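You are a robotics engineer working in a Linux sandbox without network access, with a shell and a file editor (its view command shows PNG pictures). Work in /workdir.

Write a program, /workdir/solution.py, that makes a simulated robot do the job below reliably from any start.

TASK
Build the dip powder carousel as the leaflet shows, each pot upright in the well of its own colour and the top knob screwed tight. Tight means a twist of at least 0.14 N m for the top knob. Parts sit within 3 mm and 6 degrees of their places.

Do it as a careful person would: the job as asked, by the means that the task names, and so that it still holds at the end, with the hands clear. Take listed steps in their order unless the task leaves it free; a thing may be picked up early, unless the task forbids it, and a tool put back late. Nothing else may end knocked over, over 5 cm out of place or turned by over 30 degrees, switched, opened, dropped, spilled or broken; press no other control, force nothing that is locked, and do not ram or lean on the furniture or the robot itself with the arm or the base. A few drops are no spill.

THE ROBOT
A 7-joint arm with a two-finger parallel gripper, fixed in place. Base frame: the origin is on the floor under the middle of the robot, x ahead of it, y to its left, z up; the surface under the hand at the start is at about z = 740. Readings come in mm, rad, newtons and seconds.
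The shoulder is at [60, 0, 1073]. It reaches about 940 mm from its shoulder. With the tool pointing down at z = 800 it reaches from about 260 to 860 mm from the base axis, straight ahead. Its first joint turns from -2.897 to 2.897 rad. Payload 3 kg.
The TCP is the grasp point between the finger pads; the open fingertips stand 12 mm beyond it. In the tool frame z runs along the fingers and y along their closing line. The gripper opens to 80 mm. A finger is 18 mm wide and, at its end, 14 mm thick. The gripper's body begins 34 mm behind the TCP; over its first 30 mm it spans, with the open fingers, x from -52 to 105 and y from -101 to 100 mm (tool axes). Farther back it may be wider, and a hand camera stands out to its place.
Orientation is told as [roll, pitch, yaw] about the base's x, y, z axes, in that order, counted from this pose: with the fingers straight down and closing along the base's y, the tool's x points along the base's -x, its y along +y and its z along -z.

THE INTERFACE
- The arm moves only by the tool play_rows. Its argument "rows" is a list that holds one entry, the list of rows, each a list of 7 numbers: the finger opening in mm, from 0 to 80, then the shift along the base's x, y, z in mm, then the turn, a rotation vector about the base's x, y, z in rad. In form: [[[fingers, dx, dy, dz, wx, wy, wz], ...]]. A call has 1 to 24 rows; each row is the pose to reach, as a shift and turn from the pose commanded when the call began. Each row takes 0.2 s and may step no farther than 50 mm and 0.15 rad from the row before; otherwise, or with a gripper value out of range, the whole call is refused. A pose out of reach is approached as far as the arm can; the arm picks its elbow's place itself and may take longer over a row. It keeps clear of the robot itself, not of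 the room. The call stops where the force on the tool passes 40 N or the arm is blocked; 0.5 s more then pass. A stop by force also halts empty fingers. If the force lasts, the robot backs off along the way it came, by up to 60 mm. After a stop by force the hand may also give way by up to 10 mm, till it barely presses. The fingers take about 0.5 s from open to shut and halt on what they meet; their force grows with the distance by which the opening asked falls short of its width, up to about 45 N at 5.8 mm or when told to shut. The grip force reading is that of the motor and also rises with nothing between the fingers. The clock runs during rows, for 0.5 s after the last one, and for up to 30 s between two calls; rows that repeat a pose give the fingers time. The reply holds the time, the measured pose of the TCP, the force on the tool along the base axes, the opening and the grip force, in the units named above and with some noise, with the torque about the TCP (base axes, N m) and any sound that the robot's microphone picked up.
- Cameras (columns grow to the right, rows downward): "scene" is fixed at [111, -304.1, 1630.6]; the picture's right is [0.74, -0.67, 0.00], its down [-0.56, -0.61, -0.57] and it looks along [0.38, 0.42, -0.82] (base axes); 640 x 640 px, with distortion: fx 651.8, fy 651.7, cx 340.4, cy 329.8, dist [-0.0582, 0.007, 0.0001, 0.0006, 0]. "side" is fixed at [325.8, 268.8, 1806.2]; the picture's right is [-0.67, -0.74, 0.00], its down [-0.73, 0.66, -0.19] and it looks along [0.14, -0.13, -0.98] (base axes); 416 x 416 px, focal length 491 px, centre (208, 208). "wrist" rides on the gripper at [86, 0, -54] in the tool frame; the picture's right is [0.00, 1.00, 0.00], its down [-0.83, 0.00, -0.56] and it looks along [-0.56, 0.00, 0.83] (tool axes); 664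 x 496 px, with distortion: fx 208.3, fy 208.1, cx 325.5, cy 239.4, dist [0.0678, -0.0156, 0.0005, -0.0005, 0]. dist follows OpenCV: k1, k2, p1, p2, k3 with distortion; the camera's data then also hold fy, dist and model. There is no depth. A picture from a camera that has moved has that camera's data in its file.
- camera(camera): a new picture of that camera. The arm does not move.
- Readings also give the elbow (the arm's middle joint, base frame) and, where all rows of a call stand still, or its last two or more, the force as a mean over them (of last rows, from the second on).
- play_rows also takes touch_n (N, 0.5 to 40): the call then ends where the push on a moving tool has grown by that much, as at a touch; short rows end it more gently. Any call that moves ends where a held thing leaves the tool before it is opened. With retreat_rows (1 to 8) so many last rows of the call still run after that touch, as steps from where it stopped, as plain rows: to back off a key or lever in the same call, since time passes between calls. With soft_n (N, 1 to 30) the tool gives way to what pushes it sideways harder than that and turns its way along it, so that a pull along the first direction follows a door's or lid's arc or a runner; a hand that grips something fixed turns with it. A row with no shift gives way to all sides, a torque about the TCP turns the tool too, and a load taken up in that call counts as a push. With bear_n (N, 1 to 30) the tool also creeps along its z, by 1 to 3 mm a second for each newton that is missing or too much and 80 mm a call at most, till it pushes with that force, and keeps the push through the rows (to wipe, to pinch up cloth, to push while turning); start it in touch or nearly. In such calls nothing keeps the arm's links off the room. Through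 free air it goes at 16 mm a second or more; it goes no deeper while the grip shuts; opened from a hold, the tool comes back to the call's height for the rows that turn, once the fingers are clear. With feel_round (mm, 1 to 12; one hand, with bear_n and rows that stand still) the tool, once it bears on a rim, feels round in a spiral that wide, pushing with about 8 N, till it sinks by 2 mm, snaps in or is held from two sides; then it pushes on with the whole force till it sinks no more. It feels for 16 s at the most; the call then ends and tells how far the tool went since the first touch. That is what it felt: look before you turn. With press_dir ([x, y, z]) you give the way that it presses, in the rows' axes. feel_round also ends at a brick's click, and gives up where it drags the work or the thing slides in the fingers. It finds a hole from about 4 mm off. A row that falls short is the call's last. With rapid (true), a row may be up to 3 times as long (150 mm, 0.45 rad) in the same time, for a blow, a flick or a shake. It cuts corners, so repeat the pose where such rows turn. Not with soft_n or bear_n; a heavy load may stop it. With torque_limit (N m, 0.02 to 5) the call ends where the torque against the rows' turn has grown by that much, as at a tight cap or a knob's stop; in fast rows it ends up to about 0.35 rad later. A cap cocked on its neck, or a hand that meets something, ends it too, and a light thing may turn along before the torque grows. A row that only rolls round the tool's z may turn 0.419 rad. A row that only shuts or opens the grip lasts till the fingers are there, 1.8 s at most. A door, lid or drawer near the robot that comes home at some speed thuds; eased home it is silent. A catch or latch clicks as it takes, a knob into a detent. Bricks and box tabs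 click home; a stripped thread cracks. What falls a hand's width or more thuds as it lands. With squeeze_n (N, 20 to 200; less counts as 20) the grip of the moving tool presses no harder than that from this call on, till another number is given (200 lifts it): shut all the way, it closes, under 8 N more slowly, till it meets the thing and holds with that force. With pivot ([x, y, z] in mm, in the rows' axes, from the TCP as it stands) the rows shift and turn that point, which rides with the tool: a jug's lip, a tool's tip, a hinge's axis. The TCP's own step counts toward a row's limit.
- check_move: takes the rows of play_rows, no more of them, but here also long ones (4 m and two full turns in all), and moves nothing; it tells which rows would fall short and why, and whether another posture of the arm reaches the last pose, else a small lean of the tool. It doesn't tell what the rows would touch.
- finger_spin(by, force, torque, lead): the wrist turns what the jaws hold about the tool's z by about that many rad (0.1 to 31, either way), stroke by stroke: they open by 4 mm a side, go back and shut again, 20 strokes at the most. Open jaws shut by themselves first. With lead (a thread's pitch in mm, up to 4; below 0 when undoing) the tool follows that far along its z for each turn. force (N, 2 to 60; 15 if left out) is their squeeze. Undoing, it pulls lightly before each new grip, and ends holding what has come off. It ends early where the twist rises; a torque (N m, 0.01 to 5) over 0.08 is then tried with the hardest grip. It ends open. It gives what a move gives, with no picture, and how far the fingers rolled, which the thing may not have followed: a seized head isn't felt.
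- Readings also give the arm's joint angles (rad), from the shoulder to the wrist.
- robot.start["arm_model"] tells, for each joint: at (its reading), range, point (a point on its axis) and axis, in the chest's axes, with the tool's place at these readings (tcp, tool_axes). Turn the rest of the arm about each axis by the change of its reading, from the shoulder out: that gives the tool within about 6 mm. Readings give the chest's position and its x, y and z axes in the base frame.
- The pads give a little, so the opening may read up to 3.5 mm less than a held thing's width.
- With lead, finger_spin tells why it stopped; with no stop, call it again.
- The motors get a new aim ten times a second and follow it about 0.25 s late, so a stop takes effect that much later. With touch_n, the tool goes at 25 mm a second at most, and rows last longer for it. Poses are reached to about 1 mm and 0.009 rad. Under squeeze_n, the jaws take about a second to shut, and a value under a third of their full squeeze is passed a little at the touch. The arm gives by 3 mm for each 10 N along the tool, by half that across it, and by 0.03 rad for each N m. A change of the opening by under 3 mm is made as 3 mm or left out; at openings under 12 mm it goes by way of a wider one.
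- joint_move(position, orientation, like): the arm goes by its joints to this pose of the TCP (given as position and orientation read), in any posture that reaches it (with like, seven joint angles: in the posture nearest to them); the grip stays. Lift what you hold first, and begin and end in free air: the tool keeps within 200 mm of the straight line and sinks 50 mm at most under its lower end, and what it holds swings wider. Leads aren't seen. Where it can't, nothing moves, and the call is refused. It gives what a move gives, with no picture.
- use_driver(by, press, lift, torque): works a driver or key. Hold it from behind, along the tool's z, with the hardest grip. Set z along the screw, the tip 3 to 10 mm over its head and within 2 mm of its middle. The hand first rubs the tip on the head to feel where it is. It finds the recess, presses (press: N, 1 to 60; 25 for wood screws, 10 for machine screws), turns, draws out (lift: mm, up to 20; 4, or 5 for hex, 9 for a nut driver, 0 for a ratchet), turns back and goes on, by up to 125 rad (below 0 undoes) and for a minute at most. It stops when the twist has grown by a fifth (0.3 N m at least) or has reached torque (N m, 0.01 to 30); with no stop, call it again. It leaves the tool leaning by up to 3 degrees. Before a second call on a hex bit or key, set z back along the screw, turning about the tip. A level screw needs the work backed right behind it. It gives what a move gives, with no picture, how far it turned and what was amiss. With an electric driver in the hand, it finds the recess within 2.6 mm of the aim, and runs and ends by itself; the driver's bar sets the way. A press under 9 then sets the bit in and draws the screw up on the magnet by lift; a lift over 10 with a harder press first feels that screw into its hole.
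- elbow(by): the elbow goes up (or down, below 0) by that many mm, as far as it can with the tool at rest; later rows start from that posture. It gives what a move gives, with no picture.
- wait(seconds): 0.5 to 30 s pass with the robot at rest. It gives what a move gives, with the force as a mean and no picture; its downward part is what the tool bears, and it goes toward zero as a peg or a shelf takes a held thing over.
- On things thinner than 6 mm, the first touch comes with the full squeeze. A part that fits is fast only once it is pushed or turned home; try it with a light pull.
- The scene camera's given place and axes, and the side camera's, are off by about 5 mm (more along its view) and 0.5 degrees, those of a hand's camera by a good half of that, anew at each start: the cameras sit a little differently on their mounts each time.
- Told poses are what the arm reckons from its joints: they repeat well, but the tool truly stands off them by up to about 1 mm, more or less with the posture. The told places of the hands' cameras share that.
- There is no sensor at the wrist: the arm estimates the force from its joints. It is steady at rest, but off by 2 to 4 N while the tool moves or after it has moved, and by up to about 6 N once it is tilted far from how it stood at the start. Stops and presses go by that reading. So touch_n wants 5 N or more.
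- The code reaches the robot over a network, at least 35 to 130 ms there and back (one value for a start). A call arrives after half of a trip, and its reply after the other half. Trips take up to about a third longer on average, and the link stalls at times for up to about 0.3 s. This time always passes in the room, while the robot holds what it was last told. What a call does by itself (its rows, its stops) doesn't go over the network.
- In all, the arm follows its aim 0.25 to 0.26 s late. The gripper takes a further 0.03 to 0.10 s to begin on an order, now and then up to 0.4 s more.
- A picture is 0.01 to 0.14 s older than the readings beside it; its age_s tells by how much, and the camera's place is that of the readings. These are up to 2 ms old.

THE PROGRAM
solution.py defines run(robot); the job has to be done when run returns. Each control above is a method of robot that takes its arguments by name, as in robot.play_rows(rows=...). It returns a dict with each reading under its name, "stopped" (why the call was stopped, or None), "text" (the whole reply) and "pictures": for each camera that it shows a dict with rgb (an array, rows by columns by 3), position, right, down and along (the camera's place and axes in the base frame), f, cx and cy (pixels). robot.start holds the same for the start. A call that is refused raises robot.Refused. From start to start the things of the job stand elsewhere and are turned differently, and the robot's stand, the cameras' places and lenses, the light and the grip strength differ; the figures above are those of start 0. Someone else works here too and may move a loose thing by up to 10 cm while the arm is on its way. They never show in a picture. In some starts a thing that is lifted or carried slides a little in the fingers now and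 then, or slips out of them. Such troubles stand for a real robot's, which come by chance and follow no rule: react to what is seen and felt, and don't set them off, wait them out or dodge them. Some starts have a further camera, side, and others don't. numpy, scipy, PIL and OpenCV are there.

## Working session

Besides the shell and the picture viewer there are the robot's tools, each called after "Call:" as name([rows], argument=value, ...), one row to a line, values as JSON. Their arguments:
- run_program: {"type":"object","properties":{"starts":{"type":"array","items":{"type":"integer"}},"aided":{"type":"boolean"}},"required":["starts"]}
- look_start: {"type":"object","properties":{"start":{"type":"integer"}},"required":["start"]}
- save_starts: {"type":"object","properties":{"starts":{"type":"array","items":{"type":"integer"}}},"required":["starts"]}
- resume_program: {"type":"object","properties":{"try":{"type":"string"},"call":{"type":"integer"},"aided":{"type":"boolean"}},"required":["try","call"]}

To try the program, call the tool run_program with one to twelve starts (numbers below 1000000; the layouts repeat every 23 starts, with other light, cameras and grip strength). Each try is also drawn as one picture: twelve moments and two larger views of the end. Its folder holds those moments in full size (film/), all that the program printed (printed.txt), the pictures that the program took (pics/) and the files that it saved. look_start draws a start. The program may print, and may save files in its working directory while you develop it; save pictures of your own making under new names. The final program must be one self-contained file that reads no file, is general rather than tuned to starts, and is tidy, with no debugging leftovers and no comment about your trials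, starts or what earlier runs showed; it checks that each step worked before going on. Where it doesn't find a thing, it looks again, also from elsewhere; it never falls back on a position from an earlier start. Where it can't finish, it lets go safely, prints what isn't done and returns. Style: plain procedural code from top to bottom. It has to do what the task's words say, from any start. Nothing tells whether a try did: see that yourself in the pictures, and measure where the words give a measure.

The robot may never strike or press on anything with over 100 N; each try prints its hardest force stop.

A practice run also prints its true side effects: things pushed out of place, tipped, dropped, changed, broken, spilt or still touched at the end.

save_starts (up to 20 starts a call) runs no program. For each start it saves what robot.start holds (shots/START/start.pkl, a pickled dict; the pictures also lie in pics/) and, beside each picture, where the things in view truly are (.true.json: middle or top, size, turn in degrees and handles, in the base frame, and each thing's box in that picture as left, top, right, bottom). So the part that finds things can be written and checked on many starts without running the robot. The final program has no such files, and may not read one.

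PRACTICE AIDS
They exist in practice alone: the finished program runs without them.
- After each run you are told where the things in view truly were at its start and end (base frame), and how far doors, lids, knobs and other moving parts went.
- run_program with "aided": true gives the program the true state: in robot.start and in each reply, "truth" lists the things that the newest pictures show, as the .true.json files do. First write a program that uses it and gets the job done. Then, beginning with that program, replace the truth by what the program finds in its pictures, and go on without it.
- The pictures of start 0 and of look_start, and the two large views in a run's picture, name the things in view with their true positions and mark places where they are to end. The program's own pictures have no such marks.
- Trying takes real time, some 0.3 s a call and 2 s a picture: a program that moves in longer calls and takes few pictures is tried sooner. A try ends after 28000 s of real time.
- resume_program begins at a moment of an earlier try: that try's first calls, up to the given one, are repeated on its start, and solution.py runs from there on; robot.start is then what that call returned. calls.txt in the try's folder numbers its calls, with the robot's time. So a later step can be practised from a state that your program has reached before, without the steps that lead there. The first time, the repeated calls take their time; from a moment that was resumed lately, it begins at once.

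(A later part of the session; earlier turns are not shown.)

View /workdir/tmp/a.png

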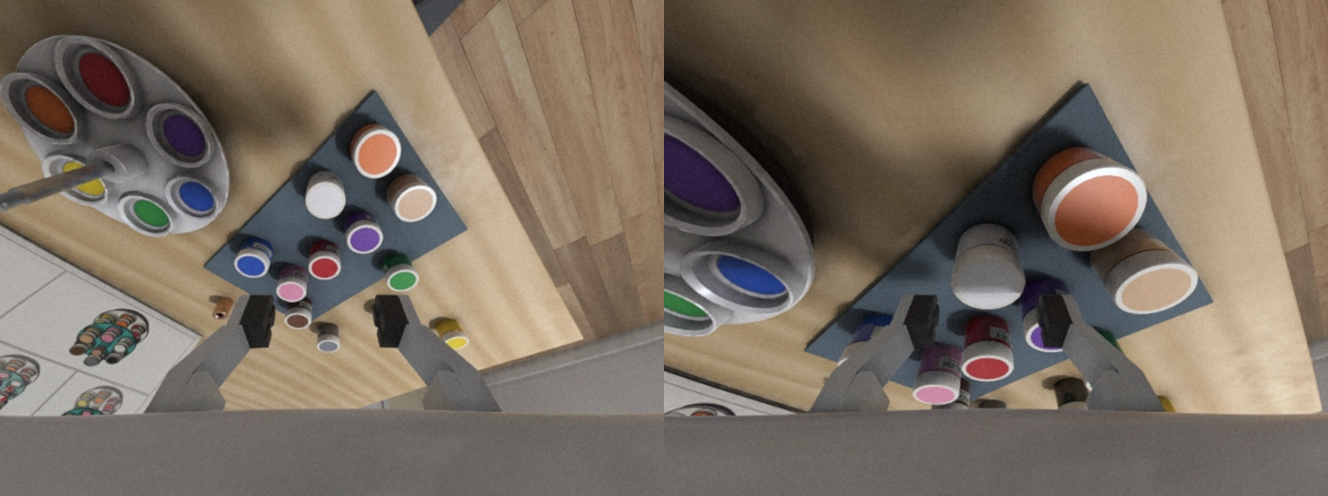

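```bash
cd /workdir && ls && wc -l src/*.py dev.py && cat mk.sh && cat src/a_head.py src/b_vision.py
```

```text
cop.py
dev.py
dev_collect.py
exp_drop.py
exp_drop2.py
exp_lay.py
fal.py
fallen.py
inj.py
lib0.py
lib1.py
lib2.py
mk.sh
newpot.py
off.py
pics
reg.py
runs
shots
solution.py
src
src_v1
src_v2
src_v3
start0
t1.py
t10.py
t11.py
t12.py
t13.py
t14.py
t15.py
t16.py
t17.py
t18.py
t19.py
t2.py
t20.py
t21.py
t22.py
t23.py
t24.py
t25.py
t26.py
t27.py
t28.py
t29.py
t3.py
t30.py
t31.py
t32.py
t33.py
t34.py
t35.py
t36.py
t4.py
t5.py
t6.py
t7.py
t8.py
t9.py
tmp
tools.py
vis0.py
  140 src/a_head.py
  178 src/b_vision.py
  338 src/c_find.py
  239 src/d_move.py
  535 src/e_job.py
   54 dev.py
 1484 total
cat src/[a-e]_*.py dev.py > solution.py
"""Build the dip powder carousel. Lengths are in mm, angles in rad, forces in N.

A thing's pose is the middle of its top face and its turn. A hand pose is the
place of the TCP and the turn from the pose with the fingers straight down.
"""
from copy import copy
from functools import partial
from types import SimpleNamespace

import cv2
import numpy as np
from scipy.ndimage import gaussian_filter1d, maximum_filter
from scipy.optimize import least_squares, linear_sum_assignment
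from scipy.spatial.transform import Rotation

UP = np.array([0.0, 0.0, 1.0])
FLAT = np.array([1.0, 1.0, 0.0])
TOOL_DOWN = np.diag([-1.0, 1.0, -1.0])
SHOULDER = np.array([60.0, 0.0, 1073.0])
UPPER_ARM, FOREARM, FOREARM_CRANK, SAFE_BEND = 326.6, 392.8, 0.212, 0.12
TABLE, MAT = 740.0, 746.0

# Radius and height of each kind of part.
SIZE = {"foot": (70, 124), "turntable": (82, 32), "pot": (20, 34), "sleeve": (11, 28), "knob": (15, 23)}
COPPER = ("sleeve", "knob")
# The small parts' convex outlines, as radius and height from the middle.
PROFILE = {"pot": [(18.5, -17), (20, 6), (20, 16), (19, 17)], "sleeve": [(11, -14), (11, 14)],
           "knob": [(8.5, -11.5), (15.3, -6.5), (15.3, 6), (9.5, 10), (3, 11.5)]}
# The tilts at which a thing may rest if it is not seen to stand upright.
TILTS = {"pot": (0, np.pi / 2, np.pi), "sleeve": (np.pi / 2,), "knob": (0, 0.45, np.pi / 2, np.pi)}
# Heights of the parts' tops in the finished carousel.
SEATED = {"foot": 864.0, "white turntable": 792.0, "sleeve": 820.0, "teal turntable": 852.0, "knob": 876.0}
WELL_CIRCLE, WELL_FLOOR, WELL_WALL = 57.0, 27.0, 9.0
THREAD_PITCH, KNOB_TORQUE = 1.25, 0.22
LEAFLET_WIDTH, LEAFLET_SLOPE = 420.0, np.radians(60)

# The leaflet's order, which also runs clockwise round each turntable.
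WELLS = {"white turntable": ["purple", "blue", "green", "yellow", "orange", "red"],
         "teal turntable": ["black", "grey", "brown", "beige", "pink", "white"]}
# Colours as fractions of the white of a lid.
WOOD, TEAL = np.array([0.733, 0.614, 0.471]), np.array([0.31, 0.65, 0.63])
COLOURS = {"purple": (0.53, 0.33, 0.72), "blue": (0.26, 0.39, 0.81), "green": (0.29, 0.65, 0.33),
           "yellow": (1.01, 0.87, 0.24), "orange": (1.03, 0.52, 0.24), "red": (0.84, 0.24, 0.27),
           "black": (0.18, 0.18, 0.18), "grey": (0.51, 0.53, 0.55), "brown": (0.40, 0.26, 0.18),
           "beige": (0.83, 0.67, 0.51), "pink": (0.94, 0.59, 0.72), "white": (1.0, 1.0, 1.0)}

# How each kind is gripped: depth of the TCP under its top, finger opening before and during the grip,
# the width that the fingers then read, and the most force. The pots break in a hard grip.
GRIP = {"turntable": SimpleNamespace(depth=3, open=46, shut=0, width=25.4, force=200),
        "pot": SimpleNamespace(depth=7, open=50, shut=35.5, width=38.0, force=20),
        "sleeve": SimpleNamespace(depth=3, open=44, shut=0, width=21.0, force=200),
        "knob": SimpleNamespace(depth=6, open=50, shut=0, width=28.8, force=200)}
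RELEASE_OPENING, FINGERTIP, PALM = 45, 12, 34
# Leans of the hand to try for a grip, and the most that it can lean close to the table.
LEANS, LEAN_RANGE = (-0.8, -0.65, -0.5, -0.35, -0.2, 0, 0.16, 0.23, 0.3, 0.4), (-1.05, 0.4)
# Heights of the TCP at which a load passes over the loose parts, over everything, and well clear of everything.
LOW_HEIGHT, CLEAR_HEIGHT, HIGH_HEIGHT = 834.0, 915.0, 1020.0
# How far a measurement may take each kind from its known pose: x, y, z and the turns about them.
PLAY = {"foot": (8, 8, 0.3, 0.002, 0.002, 0.001), "turntable": (8, 8, 1, 0.01, 0.01, 0.1),
        "pot": (6, 6, 2, 0.1, 0.1, 0.001), "sleeve": (6, 6, 0.3, 0.01, 0.01, 0.001)}

arm = SimpleNamespace()
scene = SimpleNamespace()


# ---------------------------------------------------------------- geometry

def unit(angle):
    return np.stack([np.cos(angle), np.sin(angle), np.zeros_like(angle, float)], -1)


def wrap(angle):
    return (angle + np.pi) % (2 * np.pi) - np.pi


def span(vector):
    """Length as seen from above."""
    return np.hypot(vector[..., 0], vector[..., 1])


def bearing(point, origin=SHOULDER):
    return np.arctan2(point[1] - origin[1], point[0] - origin[0])


def at_height(place, height):
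    return place * FLAT + height * UP


def circle(count):
    return unit(np.arange(count) * 2 * np.pi / count)


def turned(heading, lean=0.0):
    """A turn about the vertical; with a lean, the hand's camera side goes down."""
    return Rotation.from_euler("xyz", [0, -lean, heading])


def heading_of(turn):
    _, _, z, w = turn.as_quat()
    return wrap(2 * np.arctan2(z, w))


def tilt_of(turn):
    return np.arccos(np.clip(turn.apply(UP)[2], -1, 1))


def new_thing(name, top, yaw=0.0):
    return SimpleNamespace(name=name, kind=name.split()[-1], top=np.array(top, float), turn=turned(yaw), filled=[])


def fallen(thing):
    return tilt_of(thing.turn) > 1


def middle_of(thing):
    return thing.top - thing.turn.apply(SIZE[thing.kind][1] / 2 * UP)


def well(turntable, colour):
    """The middle of a well's floor."""
    angle = -WELLS[turntable.name].index(colour) * np.pi / 3
    return turntable.top + turntable.turn.apply(WELL_CIRCLE * unit(angle) - WELL_FLOOR * UP)


def solids(things):
    """Upright cylinders round these things, as rows of x, y, top, radius, height."""
    rows = []
    for thing in things:
        radius, height = SIZE[thing.kind]
        if thing.kind == "foot":
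            rows += [[*thing.top, 4.5, height], [*thing.top - 104 * UP, 20, 20], [*thing.top - 110 * UP, radius, 14]]
        elif thing.kind == "turntable":
            rows += [[*thing.top, 13, height], [*thing.top - 18 * UP, radius, 14]]
            rows += [[*well(thing, colour) + 34 * UP, *SIZE["pot"]] for colour in thing.filled]
        else:
            tilt = tilt_of(thing.turn)
            rise = radius * np.sin(tilt) + height / 2 * abs(np.cos(tilt))
            spread = min(radius + height / 2 * np.sin(tilt), np.hypot(radius, height / 2))
            rows.append([*middle_of(thing) + rise * UP, spread, 2 * rise])
    return np.array(rows).reshape(-1, 5)


# ---------------------------------------------------------------- pictures

def make_view(picture):
    """A picture of the hand camera with all that is needed to interpret it."""
    u, _, v = np.linalg.svd(np.array([picture["right"], picture["down"], picture["along"]], float))
    return SimpleNamespace(
        rgb=picture["rgb"].astype(np.float32) / scene.white, eye=np.array(picture["position"], float), axes=u @ v,
        focal=np.array([picture["f"], picture.get("fy", picture["f"])]), middle=np.array([picture["cx"], picture["cy"]]),
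        dist=picture.get("dist", [0] * 5), tcp=arm.place, tool=arm.turn.as_matrix() @ TOOL_DOWN,
        opening=arm.reading["gripper_width"], held=solids([held_thing()] if arm.held else []))


def balance(views):
    """Scale the colours so that the table's wood looks the same in any light."""
    pixels = np.concatenate([view.rgb[:300:4, ::4].reshape(-1, 3) for view in views])
    red, green, blue = pixels.T
    wooden = (red > 1.3 * blue) & (green > 1.12 * blue) & (red > 1.05 * green) & (red < 1.4 * green)
    gain = (np.median(pixels[wooden], 0) / WOOD).astype(np.float32)
    scene.white = scene.white * gain
    for view in views:
        view.rgb /= gain


def project(view, points, mount=None):
    """Pixels of points, allowing for the camera's shift and turn on its mount."""
    mount = scene.mount if mount is None else mount
    local = ((points - view.eye) @ view.axes.T - mount[:3]) @ Rotation.from_rotvec(mount[3:]).as_matrix()
    x, y = (local[..., i] / np.maximum(local[..., 2], 1) for i in (0, 1))
    k1, k2, p1, p2, k3 = view.dist
    r2 = np.minimum(x * x + y * y, 4.5)
    gain = 1 + r2 * (k1 + r2 * (k2 + r2 * k3))
    return view.middle + view.focal * np.stack([x * gain + 2 * p1 * x * y + p2 * (r2 + 2 * x * x),
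                                                y * gain + 2 * p2 * x * y + p1 * (r2 + 2 * y * y)], -1)


def sample(view, pixels):
    grid = pixels.reshape(-1, pixels.shape[-2], 2).astype(np.float32)
    colours = cv2.remap(view.rgb, grid, None, cv2.INTER_CUBIC, borderMode=cv2.BORDER_REPLICATE)
    return np.maximum(colours.reshape(*pixels.shape[:-1], 3), 0.02)


def in_sight(view, points, blocks=()):
    """Which points lie in the picture, hidden neither by the hand nor by the cylinders."""
    pixels = project(view, points)
    seen = np.all((pixels > 4) & (pixels < np.array(view.rgb.shape[1::-1]) - 5), -1)
    eye, rays = (view.eye - view.tcp) @ view.tool, (points - view.eye) @ view.tool
    share = (10 - eye[0]) / np.minimum(rays[..., 0], -1e-6)
    side, depth = (eye[i] + share * rays[..., i] for i in (1, 2))
    seen &= (share > 1) | (depth > 17) | ((depth > -22) & (abs(side) < view.opening / 2 * np.minimum(share, 0.8) / share.clip(0.8) - 2))
    rays = view.eye - points
    for *top, radius, height in [*view.held, *blocks]:
        offset = top - points
        low, high = (np.clip((offset[..., 2] - drop) / rays[..., 2], 0, 1) for drop in (height, 1.5))
        share = np.clip((offset * rays)[..., :2].sum(-1) / (span(rays) ** 2 + 1e-9), low, high)
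        inside = (span(offset) < radius + 2) & (offset[..., 2] < height)
        seen &= inside | (high <= low) | (span(share[..., None] * rays - offset) > radius + 1)
    return seen


def hue(rgb):
    """Logarithms of red over green, of green over blue, and of the brightness."""
    red, green, blue = np.moveaxis(np.log(rgb), -1, 0)
    return red - green, green - blue, (red + green + blue) / 3


def hues_at(view, points):
    return hue(sample(view, project(view, points)))


# ---------------------------------------------------------------- measuring a known thing

def ring(middle, radius, contrast, wall=0.0):
    """Points of a round edge across which the colour mix `contrast` falls outward."""
    return np.array([[*middle + radius * out, *out, *contrast, wall] for out in circle(32)])


def lid_rings(middle, colour):
    inner = [] if colour == "white" else [ring(middle, 16.5, (-0.4, -0.4, -0.4))]
    return [ring(middle, 20, (0, 0, 1))] + inner


def outline(thing):
    """The edges by which a thing is measured, in its own frame."""
    if thing.kind == "pot":
        return np.concatenate(lid_rings(0 * UP, thing.name.split()[0]))
    if thing.kind == "foot":
        return np.concatenate([ring(-104 * UP, 20, (1.5, 0, -1.5)), ring(-116 * UP, 70, (-1, 0, 1))])
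    if thing.kind == "sleeve":
        return ring(-1.0 * UP, 5.2, (-1, 0, 0))
    rings = []
    for colour in WELLS[thing.name]:
        floor = well(new_thing(thing.name, 0 * UP), colour)
        tint = np.array(COLOURS[colour]) - (TEAL if thing.name == "teal turntable" else np.mean(COLOURS[colour]))
        if colour in thing.filled:
            rings += lid_rings(floor + 34 * UP, colour)
        elif np.linalg.norm(tint) > 0.26:
            rings.append(ring(floor + 0.7 * UP, 15.75, tint / np.linalg.norm(tint), WELL_WALL))
    return np.concatenate(rings)


def match_edges(view, thing, reach, blocks):
    """Search up to `reach` pixels across the thing's outline for the edges in a picture."""
    model = outline(thing)
    points, out = thing.top + thing.turn.apply(model[:, :3]), thing.turn.apply(model[:, 3:6])
    rays = view.eye - points
    over_wall = span(15.75 * out + rays * (model[:, 9] / rays[:, 2])[:, None]) < 20.5
    seen = over_wall & in_sight(view, points, blocks)
    match = SimpleNamespace(view=view, sought=seen.sum(), points=model[:0, :3], pixels=model[:0, :2], normals=model[:0, :2])
    if match.sought < 6:
        return match
    model, points, out = model[seen], points[seen], out[seen]
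    pixels = project(view, points)
    along = project(view, points + np.cross(thing.turn.apply(UP), out) / 10) - pixels
    along /= np.linalg.norm(along, axis=1, keepdims=True)
    normals = along[:, ::-1] * [-1, 1]
    normals *= np.sign(((project(view, points + out / 10) - pixels) * normals).sum(1, keepdims=True))
    steps = np.arange(-reach - 2, reach + 2.1, 0.25)
    lines = pixels[:, None] + steps[:, None] * normals[:, None]
    colours = sum(sample(view, lines + shift * along[:, None]) for shift in (-1, 0, 1)) / 3
    fall = -4 * gaussian_filter1d(np.einsum("nsc,nc->ns", colours, model[:, 6:9]), 2, axis=1, order=1)
    peaks = (fall >= np.roll(fall, 1, 1)) & (fall >= np.roll(fall, -1, 1)) & (abs(steps) <= reach) & (fall > 0.012)
    best = np.argmax(peaks * np.sqrt(abs(fall)) * np.exp(-0.5 * (steps / reach) ** 2), 1)
    found = peaks.any(1)
    before, at, after = (np.take_along_axis(fall, (best + k).clip(0)[:, None], 1)[:, 0] for k in (-1, 0, 1))
    shift = steps[best] + 0.125 * (before - after) / np.minimum(before - 2 * at + after, -1e-9)
    match.points, match.normals = model[found, :3], normals[found]
    match.pixels = (pixels + shift[:, None] * normals)[found]
    return match


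def shifted(thing, change):
    thing = copy(thing)
    thing.top, thing.turn = thing.top + change[:3], Rotation.from_rotvec(change[3:]) * thing.turn
    return thing


def misfit(match, thing, mount=None):
    pixels = project(match.view, thing.top + match.points @ thing.turn.as_matrix().T, mount)
    return ((pixels - match.pixels) * match.normals).sum(1)


def fit(thing, views, play, reaches=(5, 3, 2, 1.5)):
    """The pose that fits the pictures best, within about `play` (x, y, z and three turns) of the given one.

    The result's `support` is the share of its outline that lies on edges, `sought` the amount in sight.
    """
    change, play = np.zeros(6), np.array(play, float)
    slack = 2.5 if thing.filled else 1.0
    others = [other for other in scene.things.values() if other.name != thing.name and span(other.top - thing.top) > 25]
    others += [scene.things["foot"]] if thing.name in scene.done - {"foot"} else []
    for reach in np.maximum(reaches, 1.5 * slack):
        now = shifted(thing, change)
        matches = [match_edges(view, now, reach, solids(others + [now])) for view in views]

        def errors(share):
            moved = shifted(thing, share * play)
            misses = np.concatenate([misfit(match, moved) for match in matches]) * 3 / reach
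            return np.r_[np.sign(misses) * np.sqrt(np.log1p(misses ** 2)), share]

        change = least_squares(errors, change / play, max_nfev=8).x * play
    thing = shifted(thing, change)
    thing.matches, thing.sought = matches, sum(match.sought for match in matches)
    thing.support = sum((abs(misfit(match, thing)) < slack).sum() for match in matches) / max(thing.sought, 16)
    return thing


def solve_mount(turntable, matches):
    """The camera's shift and turn on its mount, from pictures of a turntable that lies flat."""
    play = np.array([3, 3, 3, 0.006, 0.006, 0.006, 10, 10, 0.3, 0.002, 0.002, 0.1])

    def errors(share):
        moved = shifted(turntable, (share * play)[6:])
        return np.concatenate([misfit(match, moved, (share * play)[:6]) for match in matches] + [share])

    result = least_squares(errors, np.zeros(12), loss="soft_l1")
    return result.x[:6] * play[:6], np.median(abs(result.fun))
```

```bash
cd /workdir && cat src/c_find.py
```

```text
# ---------------------------------------------------------------- finding things

def ground(middle, half, step, height):
    """A level grid of points; rows run along x and columns along y."""
    ticks = np.arange(-half, half + 1, step)
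    return np.stack(np.broadcast_arrays(middle[0] + ticks[:, None], middle[1] + ticks, height), -1)


def moved_by(image, offset):
    """The image as read `offset` cells farther on."""
    matrix = np.array([[1, 0, -offset[1]], [0, 1, -offset[0]]], np.float32)
    return cv2.warpAffine(image.astype(np.float32), matrix, image.shape[::-1], borderMode=cv2.BORDER_REPLICATE)


def band_mean(image, inner, outer):
    """The mean round each cell between two radii, given in cells."""
    radii = span(ground(UP, int(outer) + 1, 1, 0))
    kernel = ((radii >= inner) & (radii <= outer)).astype(np.float32)
    return cv2.filter2D(image.astype(np.float32), -1, kernel / kernel.sum())


def summits(score, grid, least, apart):
    """Places and scores of the local maxima, best first."""
    tops = (score == maximum_filter(score, apart)) & (score > least)
    order = np.argsort(-score[tops])
    return list(zip(grid[tops][order], score[tops][order]))


def in_work_zone(points):
    return (span(points - SHOULDER) > 220) & (span(points - SHOULDER) < 960)


def pooled(views, grid, measure, blocks=()):
    """A measure of colour on a grid, averaged over the views that see each point, and their number."""
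    seen = np.array([in_sight(view, grid, blocks) & (span(grid - view.eye) < 1.5 * (view.eye - grid)[..., 2]) for view in views])
    values = np.array([measure(*hues_at(view, grid)) for view in views])
    return (values * seen).sum(0) / np.maximum(seen.sum(0), 1), seen.sum(0)


def is_pale(rg, gb, light):
    return (abs(rg - 0.03) < 0.1) & (abs(gb - 0.03) < 0.13) & (light > -1.2)


def is_plum(rg, gb, light):
    return (abs(rg - 0.11) < 0.11) & (abs(gb + 0.13) < 0.13) & (light < -0.7)


def is_copper(rg, gb, light):
    return np.clip((rg - 0.75 * gb - 0.03) / 0.05, 0, 1) * (abs(gb - 0.21) < 0.15) * (rg < 0.45) * (light > -1.6)


def is_like(colour, rg, gb, light):
    wanted = hue(0.75 * np.array(COLOURS[colour]))
    return np.exp(-((rg - wanted[0]) / 0.25) ** 2 - ((gb - wanted[1]) / 0.25) ** 2 - ((light - wanted[2]) / 0.8) ** 2)


def nearest(views, place):
    """The best pictures of a place; only one until the camera is calibrated, as several would disagree."""
    views = sorted(views, key=lambda view: span(view.eye - place) + 500 * ~in_sight(view, place))
    return views[:3 if scene.mount.any() else 1]


def best_fit(guesses, views, play):
    return best_of([fit(guess, nearest(views, guess.top), play, (8, 5, 3, 2, 1.5)) for guess in guesses], 0.5)


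def find_foot(views, middle, half):
    grid = ground(middle, half, 4, TABLE + 10)
    share, _ = pooled(views, grid, is_plum)
    score = (band_mean(share, 0, 17) - band_mean(share, 19, 23)) * in_work_zone(grid)
    guesses = [new_thing("foot", place + 114 * UP) for place, _ in summits(score, grid, 0.15, 25)[:3]]
    return best_fit(guesses, views, [15, 15, 1, 0.005, 0.005, 0.005])


def find_turntable(model, views, middle, half):
    """Search for a turntable at the model's height by the six colours of its wells or their pots."""
    spots = []
    for colour in WELLS[model.name]:
        grid = ground(middle, half, 4, well(model, colour)[2] + 34 * (colour in model.filled))
        share, _ = pooled(views, grid, partial(is_like, colour))
        spots.append(band_mean(share, 0, 3) - band_mean(share, 5, 7))
    yaws = np.arange(48) * np.pi / 24
    scores = np.array([sum(moved_by(spot, WELL_CIRCLE / 4 * unit(yaw - index * np.pi / 3)) for index, spot in enumerate(spots))
                       for yaw in yaws])
    guesses = []
    for place, score in summits(scores.max(0) * in_work_zone(grid), grid, 0.6, 9)[:3]:
        yaw = yaws[scores[:, np.all(grid == place, -1)].argmax()]
        guesses.append(new_thing(model.name, place * FLAT + model.top * UP, yaw))
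        guesses[-1].filled = model.filled
    return best_fit(guesses, views, [15, 15, 6, 0.06, 0.06, 0.2])


def lid_places(view):
    """Where a picture shows a pale ring of a lid's size."""
    grid = ground(view.eye, int(1.3 * (view.eye[2] - TABLE)), 2, TABLE + 37)
    pale = np.log(sample(view, project(view, grid)).min(-1))
    falls = [np.maximum(moved_by(pale, 8.3 * out), moved_by(pale, 9.5 * out)) - moved_by(pale, 12.5 * out) for out in circle(12)]
    score = np.sort(falls, axis=0)[1:5].mean(0) * in_sight(view, grid) * in_work_zone(grid)
    return summits(score, grid, 0.1, 13)


def colour_gaps(pot, views, glare_cost=1.0):
    """How far the lid is from each of the colours, in the picture with the least glare on it."""
    tints = []
    for view in views:
        disc, rim = (pot.top + pot.turn.apply(radius * circle(16)) for radius in (8, 18.2))
        if in_sight(view, rim).mean() > 0.7:
            disc, rim = (np.median(sample(view, project(view, points)), 0) for points in (disc, rim))
            tints.append(disc / rim.mean())
    if not tints:
        return dict.fromkeys(COLOURS, 9.0)
    tint = np.array(hue(min(tints, key=np.prod)))
    glares = np.array([0, 0.02, 0.05, 0.1, 0.2, 0.3, 0.45, 0.6])[:, None]
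    gaps = {}
    for name, colour in COLOURS.items():
        shown = np.stack(hue(((1 - glares) * np.array(colour) ** 2.2 + glares) ** (1 / 2.2)), -1)
        gaps[name] = (np.linalg.norm((shown - tint) * [1, 1, 0.4], axis=1) + glare_cost * glares[:, 0]).min()
    return gaps


def on_levels(thing):
    """The thing as it would stand on the table and on the mat."""
    return [new_thing(thing.name, at_height(thing.top, level + SIZE[thing.kind][1])) for level in (TABLE, MAT)]


def find_pots(views, names):
    pots = []
    large = [thing for thing in scene.things.values() if thing.kind in ("turntable", "foot")]
    for place, _ in sorted(sum(map(lid_places, views), []), key=lambda summit: -summit[1])[:100]:
        if all(span(place - other.top) > (25 if other.kind == "pot" else 80) for other in pots + large):
            guess = new_thing("pot", place)
            if colour_gaps(guess, nearest(views, place))["white"] < 0.15:
                guess.name = "white pot"
            pot = best_fit(on_levels(guess), views, [8, 8, 4, 0.2, 0.2, 0.001])
            if pot and pot.support > 0.72 and abs(pot.top[2] - TABLE - 37) < 9:
                pots.append(pot)
    gaps = np.array([[colour_gaps(pot, views)[name.split()[0]] for name in names] for pot in pots]).reshape(len(pots), len(names))
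    named = []
    for row, column in zip(*linear_sum_assignment(np.minimum(gaps, 0.5))):
        pots[row].name = names[column]
        named += [pots[row]] if gaps[row, column] < 0.3 else []
    return named


def has_its_colour(pot, views):
    return colour_gaps(pot, views, glare_cost=0.1)[pot.name.split()[0]] < 0.35


def lid_in_well(name, turntable):
    return well(turntable, name.split()[0]) + SIZE["pot"][1] * UP


def sits_in_well(name, turntable, views):
    top = lid_in_well(name, turntable)
    pot = fit(new_thing(name, top), views, [5, 5, 3, 0.15, 0.15, 0.001], (4, 3, 2, 1.5))
    in_place = span(pot.top - top) < 3.6 and abs(pot.top[2] - top[2]) < 3.8 and tilt_of(pot.turn) < 0.1
    return in_place and pot.support > 0.68 and has_its_colour(pot, views)


def find_at_well(name, turntable, views):
    """The pot if it stands in its well or leans on the well's wall."""
    top = lid_in_well(name, turntable)
    guesses = [new_thing(name, top + offset) for offset in [0 * UP, *(9 * circle(6) + 4 * UP)]]
    pot = best_fit(guesses, views, [8, 8, 4, 0.2, 0.2, 0.001])
    return pot if pot and pot.support > 0.72 and -3 < pot.top[2] - top[2] < 12 and has_its_colour(pot, views) else None


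def silhouette_steps(kind, middles, turns, view, blur):
    """How the hues change across the silhouettes of things in these poses, and the lengths of their pieces."""
    axes, (radii, heights) = turns.apply(UP)[:, None], np.transpose(PROFILE[kind])
    ray = view.eye - middles.mean(0)
    outs = Rotation.align_vectors([ray], [UP])[0].apply(circle(24))
    along = (outs * axes).sum(-1, keepdims=True)
    across = np.sqrt(1.001 - along ** 2)
    outermost = np.argmax(radii * across + heights * along, -1)[..., None]
    corners = middles[:, None] + heights[outermost] * axes + radii[outermost] * (outs - along * axes) / across
    chords, gap = np.roll(corners, 1, 1) - corners, max(blur, np.linalg.norm(ray) / 130) * outs
    edge = np.array([corners + share * chords for share in (0.2, 0.5, 0.8)])
    steps = np.subtract(hues_at(view, edge - gap), hues_at(view, edge + gap))
    return steps, np.linalg.norm(np.cross(chords, ray), axis=-1)


def pot_likeness(name, middles, turns, view, blur):
    """How well pots in these poses agree with a picture, in their silhouettes and in their colour beside the lid's."""
    axes, spokes = turns.apply(UP)[:, None], np.einsum("nij,pj->npi", turns.as_matrix(), circle(12))
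    rays = view.eye - middles[:, None]
    wanted = np.array(hue(np.array(COLOURS[name.split()[0]]))) * [1, 1, 0.4]

    def shown(radius, height):
        return np.stack(hues_at(view, middles[:, None] + radius * spokes + height * axes), -1)

    def match(white, tinted):
        step = (tinted - white) * [1, 1, 0.4]
        share = (step @ wanted / (wanted @ wanted + 1e-6)).clip(0.65, 1.15)
        error = np.linalg.norm(step - share[..., None] * wanted, axis=-1) / (0.1 + 0.15 * np.linalg.norm(wanted))
        return 1 / (1 + error ** 4 + (span(white - 0.03) / 0.2) ** 4 + np.exp(-6 * (white[..., 2] + 1.3)))

    def facing(normals):
        return ((normals * rays).sum(-1) / np.linalg.norm(rays, axis=-1) - 0.15).clip(1e-6) * (normals[..., 2] > -0.3)

    lid, body, bottom = shown(20, 8.5), shown(19, 3), shown(16, -17)
    seam = np.tanh((np.minimum(lid, body) - shown(19.3, 5.6))[..., 2].clip(0) / 0.08)
    daylight = np.clip(bottom[..., 2].mean() - wanted[2] / 0.4, -0.9, -0.1) * UP
    parts = [(match(lid, body) * (1 + 0.3 * seam) + match(shown(20, 14.5), shown(19, -14.5)), facing(spokes), 2),
             (match(shown(18.3, 17), shown(14, 17)), 0.4 * facing(axes), 1),
             (match(daylight, bottom), 0.4 * facing(-axes), 1)]
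    colours = sum((found * weight).mean(1) for found, weight, _ in parts) / sum(
        count * weight.mean(1) for _, weight, count in parts)
    steps, lengths = silhouette_steps("pot", middles, turns, view, blur)
    edges = np.tanh(np.einsum("c...,c->...", steps ** 2, [64, 64, 9])).mean(0)
    return colours * np.average(edges, 1, lengths) ** 2


def copper_likeness(name, middles, turns, view, blur):
    """How well sleeves or knobs in these poses agree with a picture, in their silhouettes and their dark bores."""
    axes, spokes = turns.apply(UP)[:, None], np.einsum("nij,pj->npi", turns.as_matrix(), circle(8))
    (rg, gb, _), lengths = silhouette_steps(name, middles, turns, view, blur)
    score = np.average(np.tanh((rg - 0.3 * gb) / 0.08).mean(0), 1, lengths) - 0.15
    ray = view.eye - middles.mean(0)
    for end in (-1, 1):
        face = middles[:, None] + end * SIZE[name][1] / 2 * axes
        inner, outer = (hues_at(view, face + radius * spokes)[2] for radius in (1.5, 7))
        hole = (2 * (np.median(outer, 1).clip(max=-0.5) - inner.mean(1))).clip(0, 1)
        facing = (end * axes[:, 0] @ ray / np.linalg.norm(ray) - 0.25).clip(0)
        score += facing / 2 * (-hole if name == "knob" and end > 0 else hole - 0.5)
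    return score


def search_pose(name, tilt, place, views, spread):
    """The pose with this tilt near a place that fits the pictures best, by a narrowing random search."""
    thing, random = new_thing(name, place), np.random.default_rng(0)
    radius, height = SIZE[thing.kind]
    rise = radius if np.sin(tilt) > 0.9 else height / 2
    likeness = copper_likeness if name in COPPER else pot_likeness
    poses = np.c_[np.tile(at_height(place, TABLE + 3 + rise), (24, 1)), np.arange(24) * np.pi / 12]
    for scale in 0.55 ** np.arange(6):
        poses = np.repeat(poses, 10, 0) + scale * random.normal(size=(240, 4)) * [spread, spread, 2, 0.3]
        poses[:, 2] = poses[:, 2].clip(TABLE + rise, MAT + rise)
        poses[::10, 3] += np.pi
        turns = Rotation.from_euler("yz", np.c_[np.full(240, tilt), poses[:, 3]])
        blur = max(1.2, spread / 2 * scale)
        scores = np.mean([likeness(name, poses[:, :3], turns, view, blur) for view in views], 0)
        best = np.argsort(-scores)[:24]
        poses = poses[best]
    if tilt > 1:
        thing.turn = turns[best[0]]
    thing.top, thing.support = poses[0, :3] + thing.turn.apply(height / 2 * UP), scores.max()
    return thing


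def search_rest(name, place, views, spread, likely_tilt=0.0):
    """How a thing near a place most likely rests: upright, on its side or on its top."""
    views = [view for view in views if in_sight(view, place)] or views
    things = [search_pose(name, tilt, place, views, spread) for tilt in TILTS[name.split()[-1]]]
    return max(things, key=lambda thing: thing.support + 0.08 * (abs(tilt_of(thing.turn) - likely_tilt) < 1))


def best_of(things, least):
    return max((thing for thing in things if thing and thing.support > least), key=lambda thing: thing.support, default=None)


def paleness(rg, gb, light):
    return np.exp(light - abs(rg) - abs(gb))


def find_fallen(name, views, middle, half):
    """Search for a pot that shows no lid from above, at spots of its colour and at pale ones."""
    grid = ground(middle, half, 4, TABLE + 38)
    free = in_work_zone(grid) & (off_leaflet(grid) > 15) & (free_radius(grid) > 6)
    pots = []
    for measure_colour, count in ((partial(is_like, name.split()[0]), 6), (paleness, 14)):
        share, seen = pooled(views, grid, measure_colour)
        score = (band_mean(share, 0, 2) - band_mean(share, 6, 9)) * free * (band_mean(seen > 0, 0, 9) > 0.99)
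        for place, _ in summits(score, grid, 0.03, 9)[:count]:
            pots.append(search_rest(name, place, nearest(views, place), 9))
    return best_of([pot for pot in pots if free_radius(middle_of(pot)) > 4], 0.25)


def free_radius(points):
    """How far points lie from the nearest thing, as seen from above."""
    blocks = solids(scene.things.values())
    return (span(points[..., None, :] - blocks[:, :3]) - blocks[:, 3]).min(-1)


def off_leaflet(points):
    """How far points lie in front of the leaflet or beside it."""
    offset = points - scene.leaflet.foot
    in_front = offset[..., 2] * np.cos(LEAFLET_SLOPE) - offset @ scene.leaflet.away * np.sin(LEAFLET_SLOPE)
    return np.maximum(in_front, abs(offset @ np.cross(UP, scene.leaflet.away)) - LEAFLET_WIDTH / 2 - 15)


def copper_places(views, middle, half):
    """Where the tops of small copper things show."""
    grid = ground(middle, half, 2, TABLE + 26)
    blocks = solids(scene.things.values()) + [0, 0, 2, 1, 12]
    share = pooled(views, grid, is_copper, blocks)[0] * (free_radius(grid) > 1)
    score = cv2.GaussianBlur(band_mean(share, 0, 6) - 1.3 * band_mean(share, 10, 14), (0, 0), 2)
    return [place for place, _ in summits(score * in_work_zone(grid) * (off_leaflet(grid) > 20), grid, 0.1, 15)[:4]]


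def find_copper(views, names, places):
    """Share out the places among the sleeve and the knob. An upright sleeve is measured by its bore."""
    def as_part(name, place):
        standing = [best_fit(on_levels(new_thing(name, place)), views, PLAY[name])] if name == "sleeve" else []
        return best_of(standing, 0.75) or search_rest(name, place, nearest(views, place), 4)

    parts = np.array([[as_part(name, place) for name in names] for place in places]).reshape(len(places), len(names))
    chosen = linear_sum_assignment(np.vectorize(lambda part: max(part.support, 0.3), [float])(parts), maximize=True)
    return [part for part in parts[chosen] if part.support > 0.3]


def find_leaflet(views):
    """The middle of the leaflet's lower edge, and the direction in which it leans away."""
    grid = ground(SHOULDER + [400, 200, 0], 800, 5, TABLE)
    share, _ = pooled(views, grid, is_pale, solids(scene.things.values()))
    best, leaflet = 0.3, None
    for angle in scene.middle + np.radians(np.arange(-70, 71, 2)):
        matrix = cv2.getRotationMatrix2D((160, 160), -np.degrees(angle), 1)
        paper = cv2.warpAffine(share.astype(np.float32), matrix, share.shape)
        strip, end = cv2.blur(paper, (int(LEAFLET_WIDTH / 5), 6)), cv2.blur(paper, (8, 6))
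        score = moved_by(strip, (3, 0)) - moved_by(strip, (-3, 0))
        score -= (moved_by(end, (3, 47)) + moved_by(end, (3, -47))) / 4
        score[ground(0 * UP, 800, 5, 0)[..., 0] + (grid[160, 160] - SHOULDER) @ unit(angle) < 450] = 0
        if score.max() > best:
            cell = np.unravel_index(score.argmax(), score.shape)
            best = score.max()
            leaflet = SimpleNamespace(foot=grid[160, 160] + turned(angle).apply(grid[cell] - grid[160, 160]), away=unit(angle))
    return leaflet


def measure(thing, views):
    """The thing as these pictures show it close to its known pose, or None if it is not there."""
    if thing.kind == "knob" or fallen(thing):
        return best_of([search_rest(thing.name, middle_of(thing), views, 4, tilt_of(thing.turn))], 0.25)
    found = best_fit([thing], views, PLAY[thing.kind])
    return found if found and (thing.kind != "pot" or has_its_colour(found, views)) else None
```

```bash
cd /workdir && cat src/d_move.py
```

```text
# ---------------------------------------------------------------- moving

def require(condition, trouble):
    if not condition:
        raise RuntimeError(trouble)


def read(reply):
    """Take in the readings of a call; notice if a held thing is gone."""
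    arm.reading, arm.place = reply, np.array(reply["position"], float)
    arm.turn = Rotation.from_euler("xyz", reply["orientation"])
    if arm.held and not grips(arm.held.kind):
        arm.held = None
        raise RuntimeError("it slipped out of the fingers")


def grips(kind):
    return abs(arm.reading["gripper_width"] - GRIP[kind].width) < 2.2 and arm.reading["grip_force"] > 4


def in_hand(load, place, turn):
    """Where a load, given in the frame of the hand's pose, is with the hand in this pose."""
    thing = copy(load)
    thing.top, thing.turn = place + turn.apply(load.top), turn * load.turn
    return thing


def held_thing():
    return in_hand(arm.held, arm.place, arm.turn)


def hold(thing):
    """Note how a thing sits in the fingers, which centre it between them."""
    arm.held = copy(thing)
    arm.held.top, arm.held.turn = arm.turn.inv().apply(thing.top - arm.place) * [1, 0, 1], arm.turn.inv() * thing.turn


def look():
    return make_view(arm.robot.camera(camera="wrist")["pictures"]["wrist"])


def play(poses, **options):
    """Run through hand poses; False if something stopped the hand."""
    for first in range(0, len(poses), 24):
        rows = [[arm.opening, *(place - arm.place), *(turn * arm.turn.inv()).as_rotvec()] for place, turn in poses[first:first + 24]]
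        read(arm.robot.play_rows(rows=[np.array(rows).tolist()], **options))
        require("out of reach" not in arm.reading["text"], "the arm fell short")
        if arm.reading["stopped"]:
            return False
    return True


def polar(place, turn, usual_twist):
    """A hand pose as bearing, distance, height, the wrist's twist and two tilts."""
    twist = wrap(heading_of(turn) - bearing(place) - usual_twist) + usual_twist
    tilts = (turned(-heading_of(turn)) * turn).as_rotvec()[:2]
    return np.r_[bearing(place), span(place - SHOULDER), place[2], twist, tilts]


def from_polar(angle, distance, height, twist, *tilts):
    return at_height(SHOULDER + distance * unit(angle), height), turned(angle + twist) * Rotation.from_rotvec([*tilts, 0])


def polar_ends(place, turn):
    """The hand's pose now and at a goal, with the twist counted so that the wrist stays within its range."""
    return polar(arm.place, arm.turn, -arm.reading["joint angles"][6]), polar(place, turn, 0.8)


def glide(place, turn, step=42, **options):
    """Move to a pose along an arc round the shoulder, by about `step` a row."""
    start, end = polar_ends(place, turn)
    way = end - start
    length = np.linalg.norm([way[0] * max(start[1], end[1]), way[1], way[2]])
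    count = int(max(length / step, (abs(way[0] + way[3]) + np.linalg.norm(way[4:])) / 0.12)) + 1
    return play([from_polar(*start + share * way) for share in np.minimum(np.arange(1, count + 3) / count, 1)], **options)


def settle(place, turn):
    for _ in range(2):
        if np.linalg.norm(place - arm.place) > 0.4 or (turn * arm.turn.inv()).magnitude() > 0.006:
            require(glide(place, turn, 3), "the hand is blocked")


def creep(place, turn, step=5):
    """Move slowly; False if the hand or its load touches something."""
    return glide(place, turn, step, touch_n=7)


def approach(place, turn):
    require(creep(place, turn) or creep(place, turn), "something is in the way")
    settle(place, turn)


def rise(height=CLEAR_HEIGHT):
    if arm.place[2] < height - 5:
        require(glide(at_height(arm.place, height), arm.turn, 20), "the hand is caught")


def straighten():
    """Undo the roll that the upper arm gathers as the arm picks its own postures, before a joint gets to its end."""
    if abs(arm.reading["joint angles"][2]) > 1.1:
        rise(HIGH_HEIGHT)
        angle, _, _, twist, *_ = polar(arm.place, arm.turn, 0.8)
        pose = {key: arm.reading[key] for key in ("position", "orientation")}
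        read(arm.robot.joint_move(**pose, like=[angle, 0, 0, 2.3, 0, 1, -twist]))


def travel(place, turn):
    """Go to a pose above everything, swinging round at the smaller distance to keep off the leaflet."""
    rise()
    straighten()
    distances = span(arm.place - SHOULDER), span(place - SHOULDER)
    if max(distances) > 700 and abs(bearing(place) - bearing(arm.place)) > 0.2:
        inward = distances[0] > distances[1]
        corner = at_height(SHOULDER + min(*distances, 700) * unit(bearing(arm.place if inward else place)), max(arm.place[2], place[2]))
        require(glide(corner, arm.turn if inward else turn), "the way is blocked")
    require(glide(place, turn), "the way is blocked")
    if abs((arm.reading["elbow"] - SHOULDER) @ unit(bearing(place) + np.pi / 2)) > 70:
        read(arm.robot.elbow(by=100))


def set_fingers(opening, **options):
    arm.opening = opening
    play([(arm.place, arm.turn)] * 3, **options)


# ---------------------------------------------------------------- room for the hand

def wrist_of(place, turn):
    """Where the forearm ends, from the shoulder."""
    fingers = turn.apply(-UP)
    flange = place - 210 * fingers - SHOULDER
    outward = flange - (flange @ fingers) * fingers
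    return flange - 88 * outward / np.linalg.norm(outward)


def wrist_bend(place, turn):
    """The angle from the forearm to the fingers. If it falls below zero, the wrist may roll over and get stuck."""
    wrist, fingers = wrist_of(place, turn), turn.apply(-UP)
    length = np.linalg.norm(wrist)
    corner = np.arccos(min((length ** 2 + FOREARM ** 2 - UPPER_ARM ** 2) / (2 * length * FOREARM), 1))
    forearm_dip = np.arctan2(-wrist[2], span(wrist)) + corner + FOREARM_CRANK
    return np.arctan2(-fingers[2], fingers @ (wrist * FLAT) / span(wrist)) - forearm_dip


def reachable(place, turn):
    in_range = -1.8 < polar(place, turn, 0.8)[3] < 3.35 and wrist_bend(place, turn) > -0.15
    return in_range and span(place - SHOULDER) > 240 and np.linalg.norm(wrist_of(place, turn)) < 710


def strain(place, turn):
    """A cost for poses in which the wrist is nearly straight, or rolls so that its last joint nears its end."""
    bend = wrist_bend(place, turn)
    roll = np.arctan2(turn.apply(-UP) @ unit(bearing(place) + np.pi / 2), max(bend, SAFE_BEND))
    return 40 * max(SAFE_BEND - bend, 0) + 10 * max(abs(polar(place, turn, 0.8)[3] + roll - 0.8) - 2.5, 0)


def hand_points(opening):
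    """Points on the hand's hull in the frame of its pose: fingers, body, the box on its back and the camera."""
    half = opening / 2
    boxes = [(-25, 25, 0, 102, 34, 100), (25, 56, 0, 35, 46, 240), (-105, -25, 0, 26, 37, 90), (-118, -105, 0, 26, 60, 90),
             (-9, 9, half, half + 14, -12, 7), (-10, 10, half + 3, half + 20, 12, 18), (-11, 11, half + 6, half + 26, 22, 34)]
    points = []
    for x0, x1, y0, y1, z0, z1 in boxes:
        xs, ys = (np.linspace(low, high, int((high - low) / 7) + 2) for low, high in ((x0, x1), (y0, y1)))
        points += [(x, side * y, z) for x in xs for y in ys for side in (-1, 1)
                   for z in (np.linspace(z0, z1, 4) if x in (x0, x1) or y == y1 else [z0])]
    return np.array(points)


def clearance(points, name):
    """The least distance of points from all things but the named one, the leaflet and the table."""
    blocks = solids(thing for thing in scene.things.values() if thing.name != name)
    beside = span(points[:, None] - blocks[:, :3]) - blocks[:, 3]
    gap = np.maximum(beside, points[:, None, 2] - blocks[:, 2]).min(initial=99)
    return min(gap, off_leaflet(points).min() - 10, 4 * (points[:, 2].min() - TABLE))


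def roomiest(poses, opening, name, least=1):
    """The reachable pose with the most room for the hand at the least cost, or None."""
    hull = hand_points(opening)
    best, best_worth = None, -np.inf
    for pose in sorted(poses, key=lambda pose: pose.cost):
        if 10 - pose.cost > best_worth and all(reachable(at_height(pose.place, z), pose.turn) for z in (pose.place[2], CLEAR_HEIGHT)):
            room = clearance(pose.place + pose.turn.apply(hull), name)
            if room > least and min(room, 10) - pose.cost > best_worth:
                best, best_worth = pose, min(room, 10) - pose.cost
    return best


def clear_route(start, end, radius):
    """A way over the table on which a load of this radius passes over few other things."""
    grid = ground((start + end) / 2, span(end - start) / 2 + 150, 8, CLEAR_HEIGHT + 30)
    distance, farthest = span(grid - SHOULDER), max(span(start - SHOULDER), span(end - SHOULDER), 720)
    barred = (grid @ scene.leaflet.away < scene.front) | (off_leaflet(grid) < 135) | (distance < 300) | (distance > farthest)
    cost = 1 + np.clip(radius + 15 - free_radius(grid), 0, 25) / 3 + 12 * barred
    cost[[0, -1]] = cost[:, [0, -1]] = np.inf
    cell, last = (np.unravel_index(span(grid - place).argmin(), cost.shape) for place in (start, end))
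    moves = [(i, j) for i in (-1, 0, 1) for j in (-1, 0, 1) if i or j]
    total = np.full(cost.shape, np.inf)
    total[last] = 0
    for _ in range(2 * len(grid)):
        total = np.min([total] + [np.roll(total, move, (0, 1)) + cost * np.hypot(*move) for move in moves], 0)
    route = [start]
    while cell != last:
        cell = min(((cell[0] + i, cell[1] + j) for i, j in moves), key=total.__getitem__)
        route.append(grid[cell])
    route = np.array(route + [end]) * FLAT
    route[1:-1] = gaussian_filter1d(route, 1.2, axis=0, mode="nearest")[1:-1]
    return route


def carry(place, turn):
    """Bring the load to a pose, keeping it low and over free ground as far as that can be done."""
    radius, height = SIZE[arm.held.kind]
    disc = ground(0 * UP, 80, 16, 0)
    disc = np.r_[disc[span(disc) < radius], radius * circle(24)]
    hull = np.r_[hand_points(GRIP[arm.held.kind].width), arm.held.top + arm.held.turn.apply(np.r_[disc, disc - height * UP])]
    route = clear_route(arm.place, place, radius)
    along = np.r_[0, np.cumsum(span(np.diff(route, axis=0)) + 1e-6)]
    start, end = polar_ends(place, turn)
    shares = np.linspace(0, 1, int(along[-1] / 28 + abs(end - start)[3:].sum() / 0.12) + 2)
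    poses, needs = [], []
    for share in shares:
        point = np.array([np.interp(share * along[-1], along, column) for column in route.T])
        poses.append(from_polar(bearing(point), span(point - SHOULDER), 0, *(start + share * (end - start))[3:]))
        points = point + poses[-1][1].apply(hull)
        levels = np.arange(LOW_HEIGHT, CLEAR_HEIGHT, 10)
        levels = [z for z in levels if wrist_bend(point + z * UP, poses[-1][1]) > SAFE_BEND]
        needs.append(next((z for z in levels if clearance(points + z * UP, None) > 14), CLEAR_HEIGHT))
    needs[0], needs[-1] = max(needs[0], arm.place[2]), max(needs[-1], place[2])
    rows_apart = abs(np.subtract.outer(*[np.arange(len(shares))] * 2))
    heights = (needs - 20 * (rows_apart - 1).clip(0)).max(1)
    require(glide(at_height(arm.place, heights[0]), arm.turn, 20), "it does not come free")
    poses = [(point + z * UP, turn) for (point, turn), z in zip(poses, heights)]
    require(play(poses[1:] + poses[-1:] * 2), "the way is blocked")
    approach(place, turn)
```

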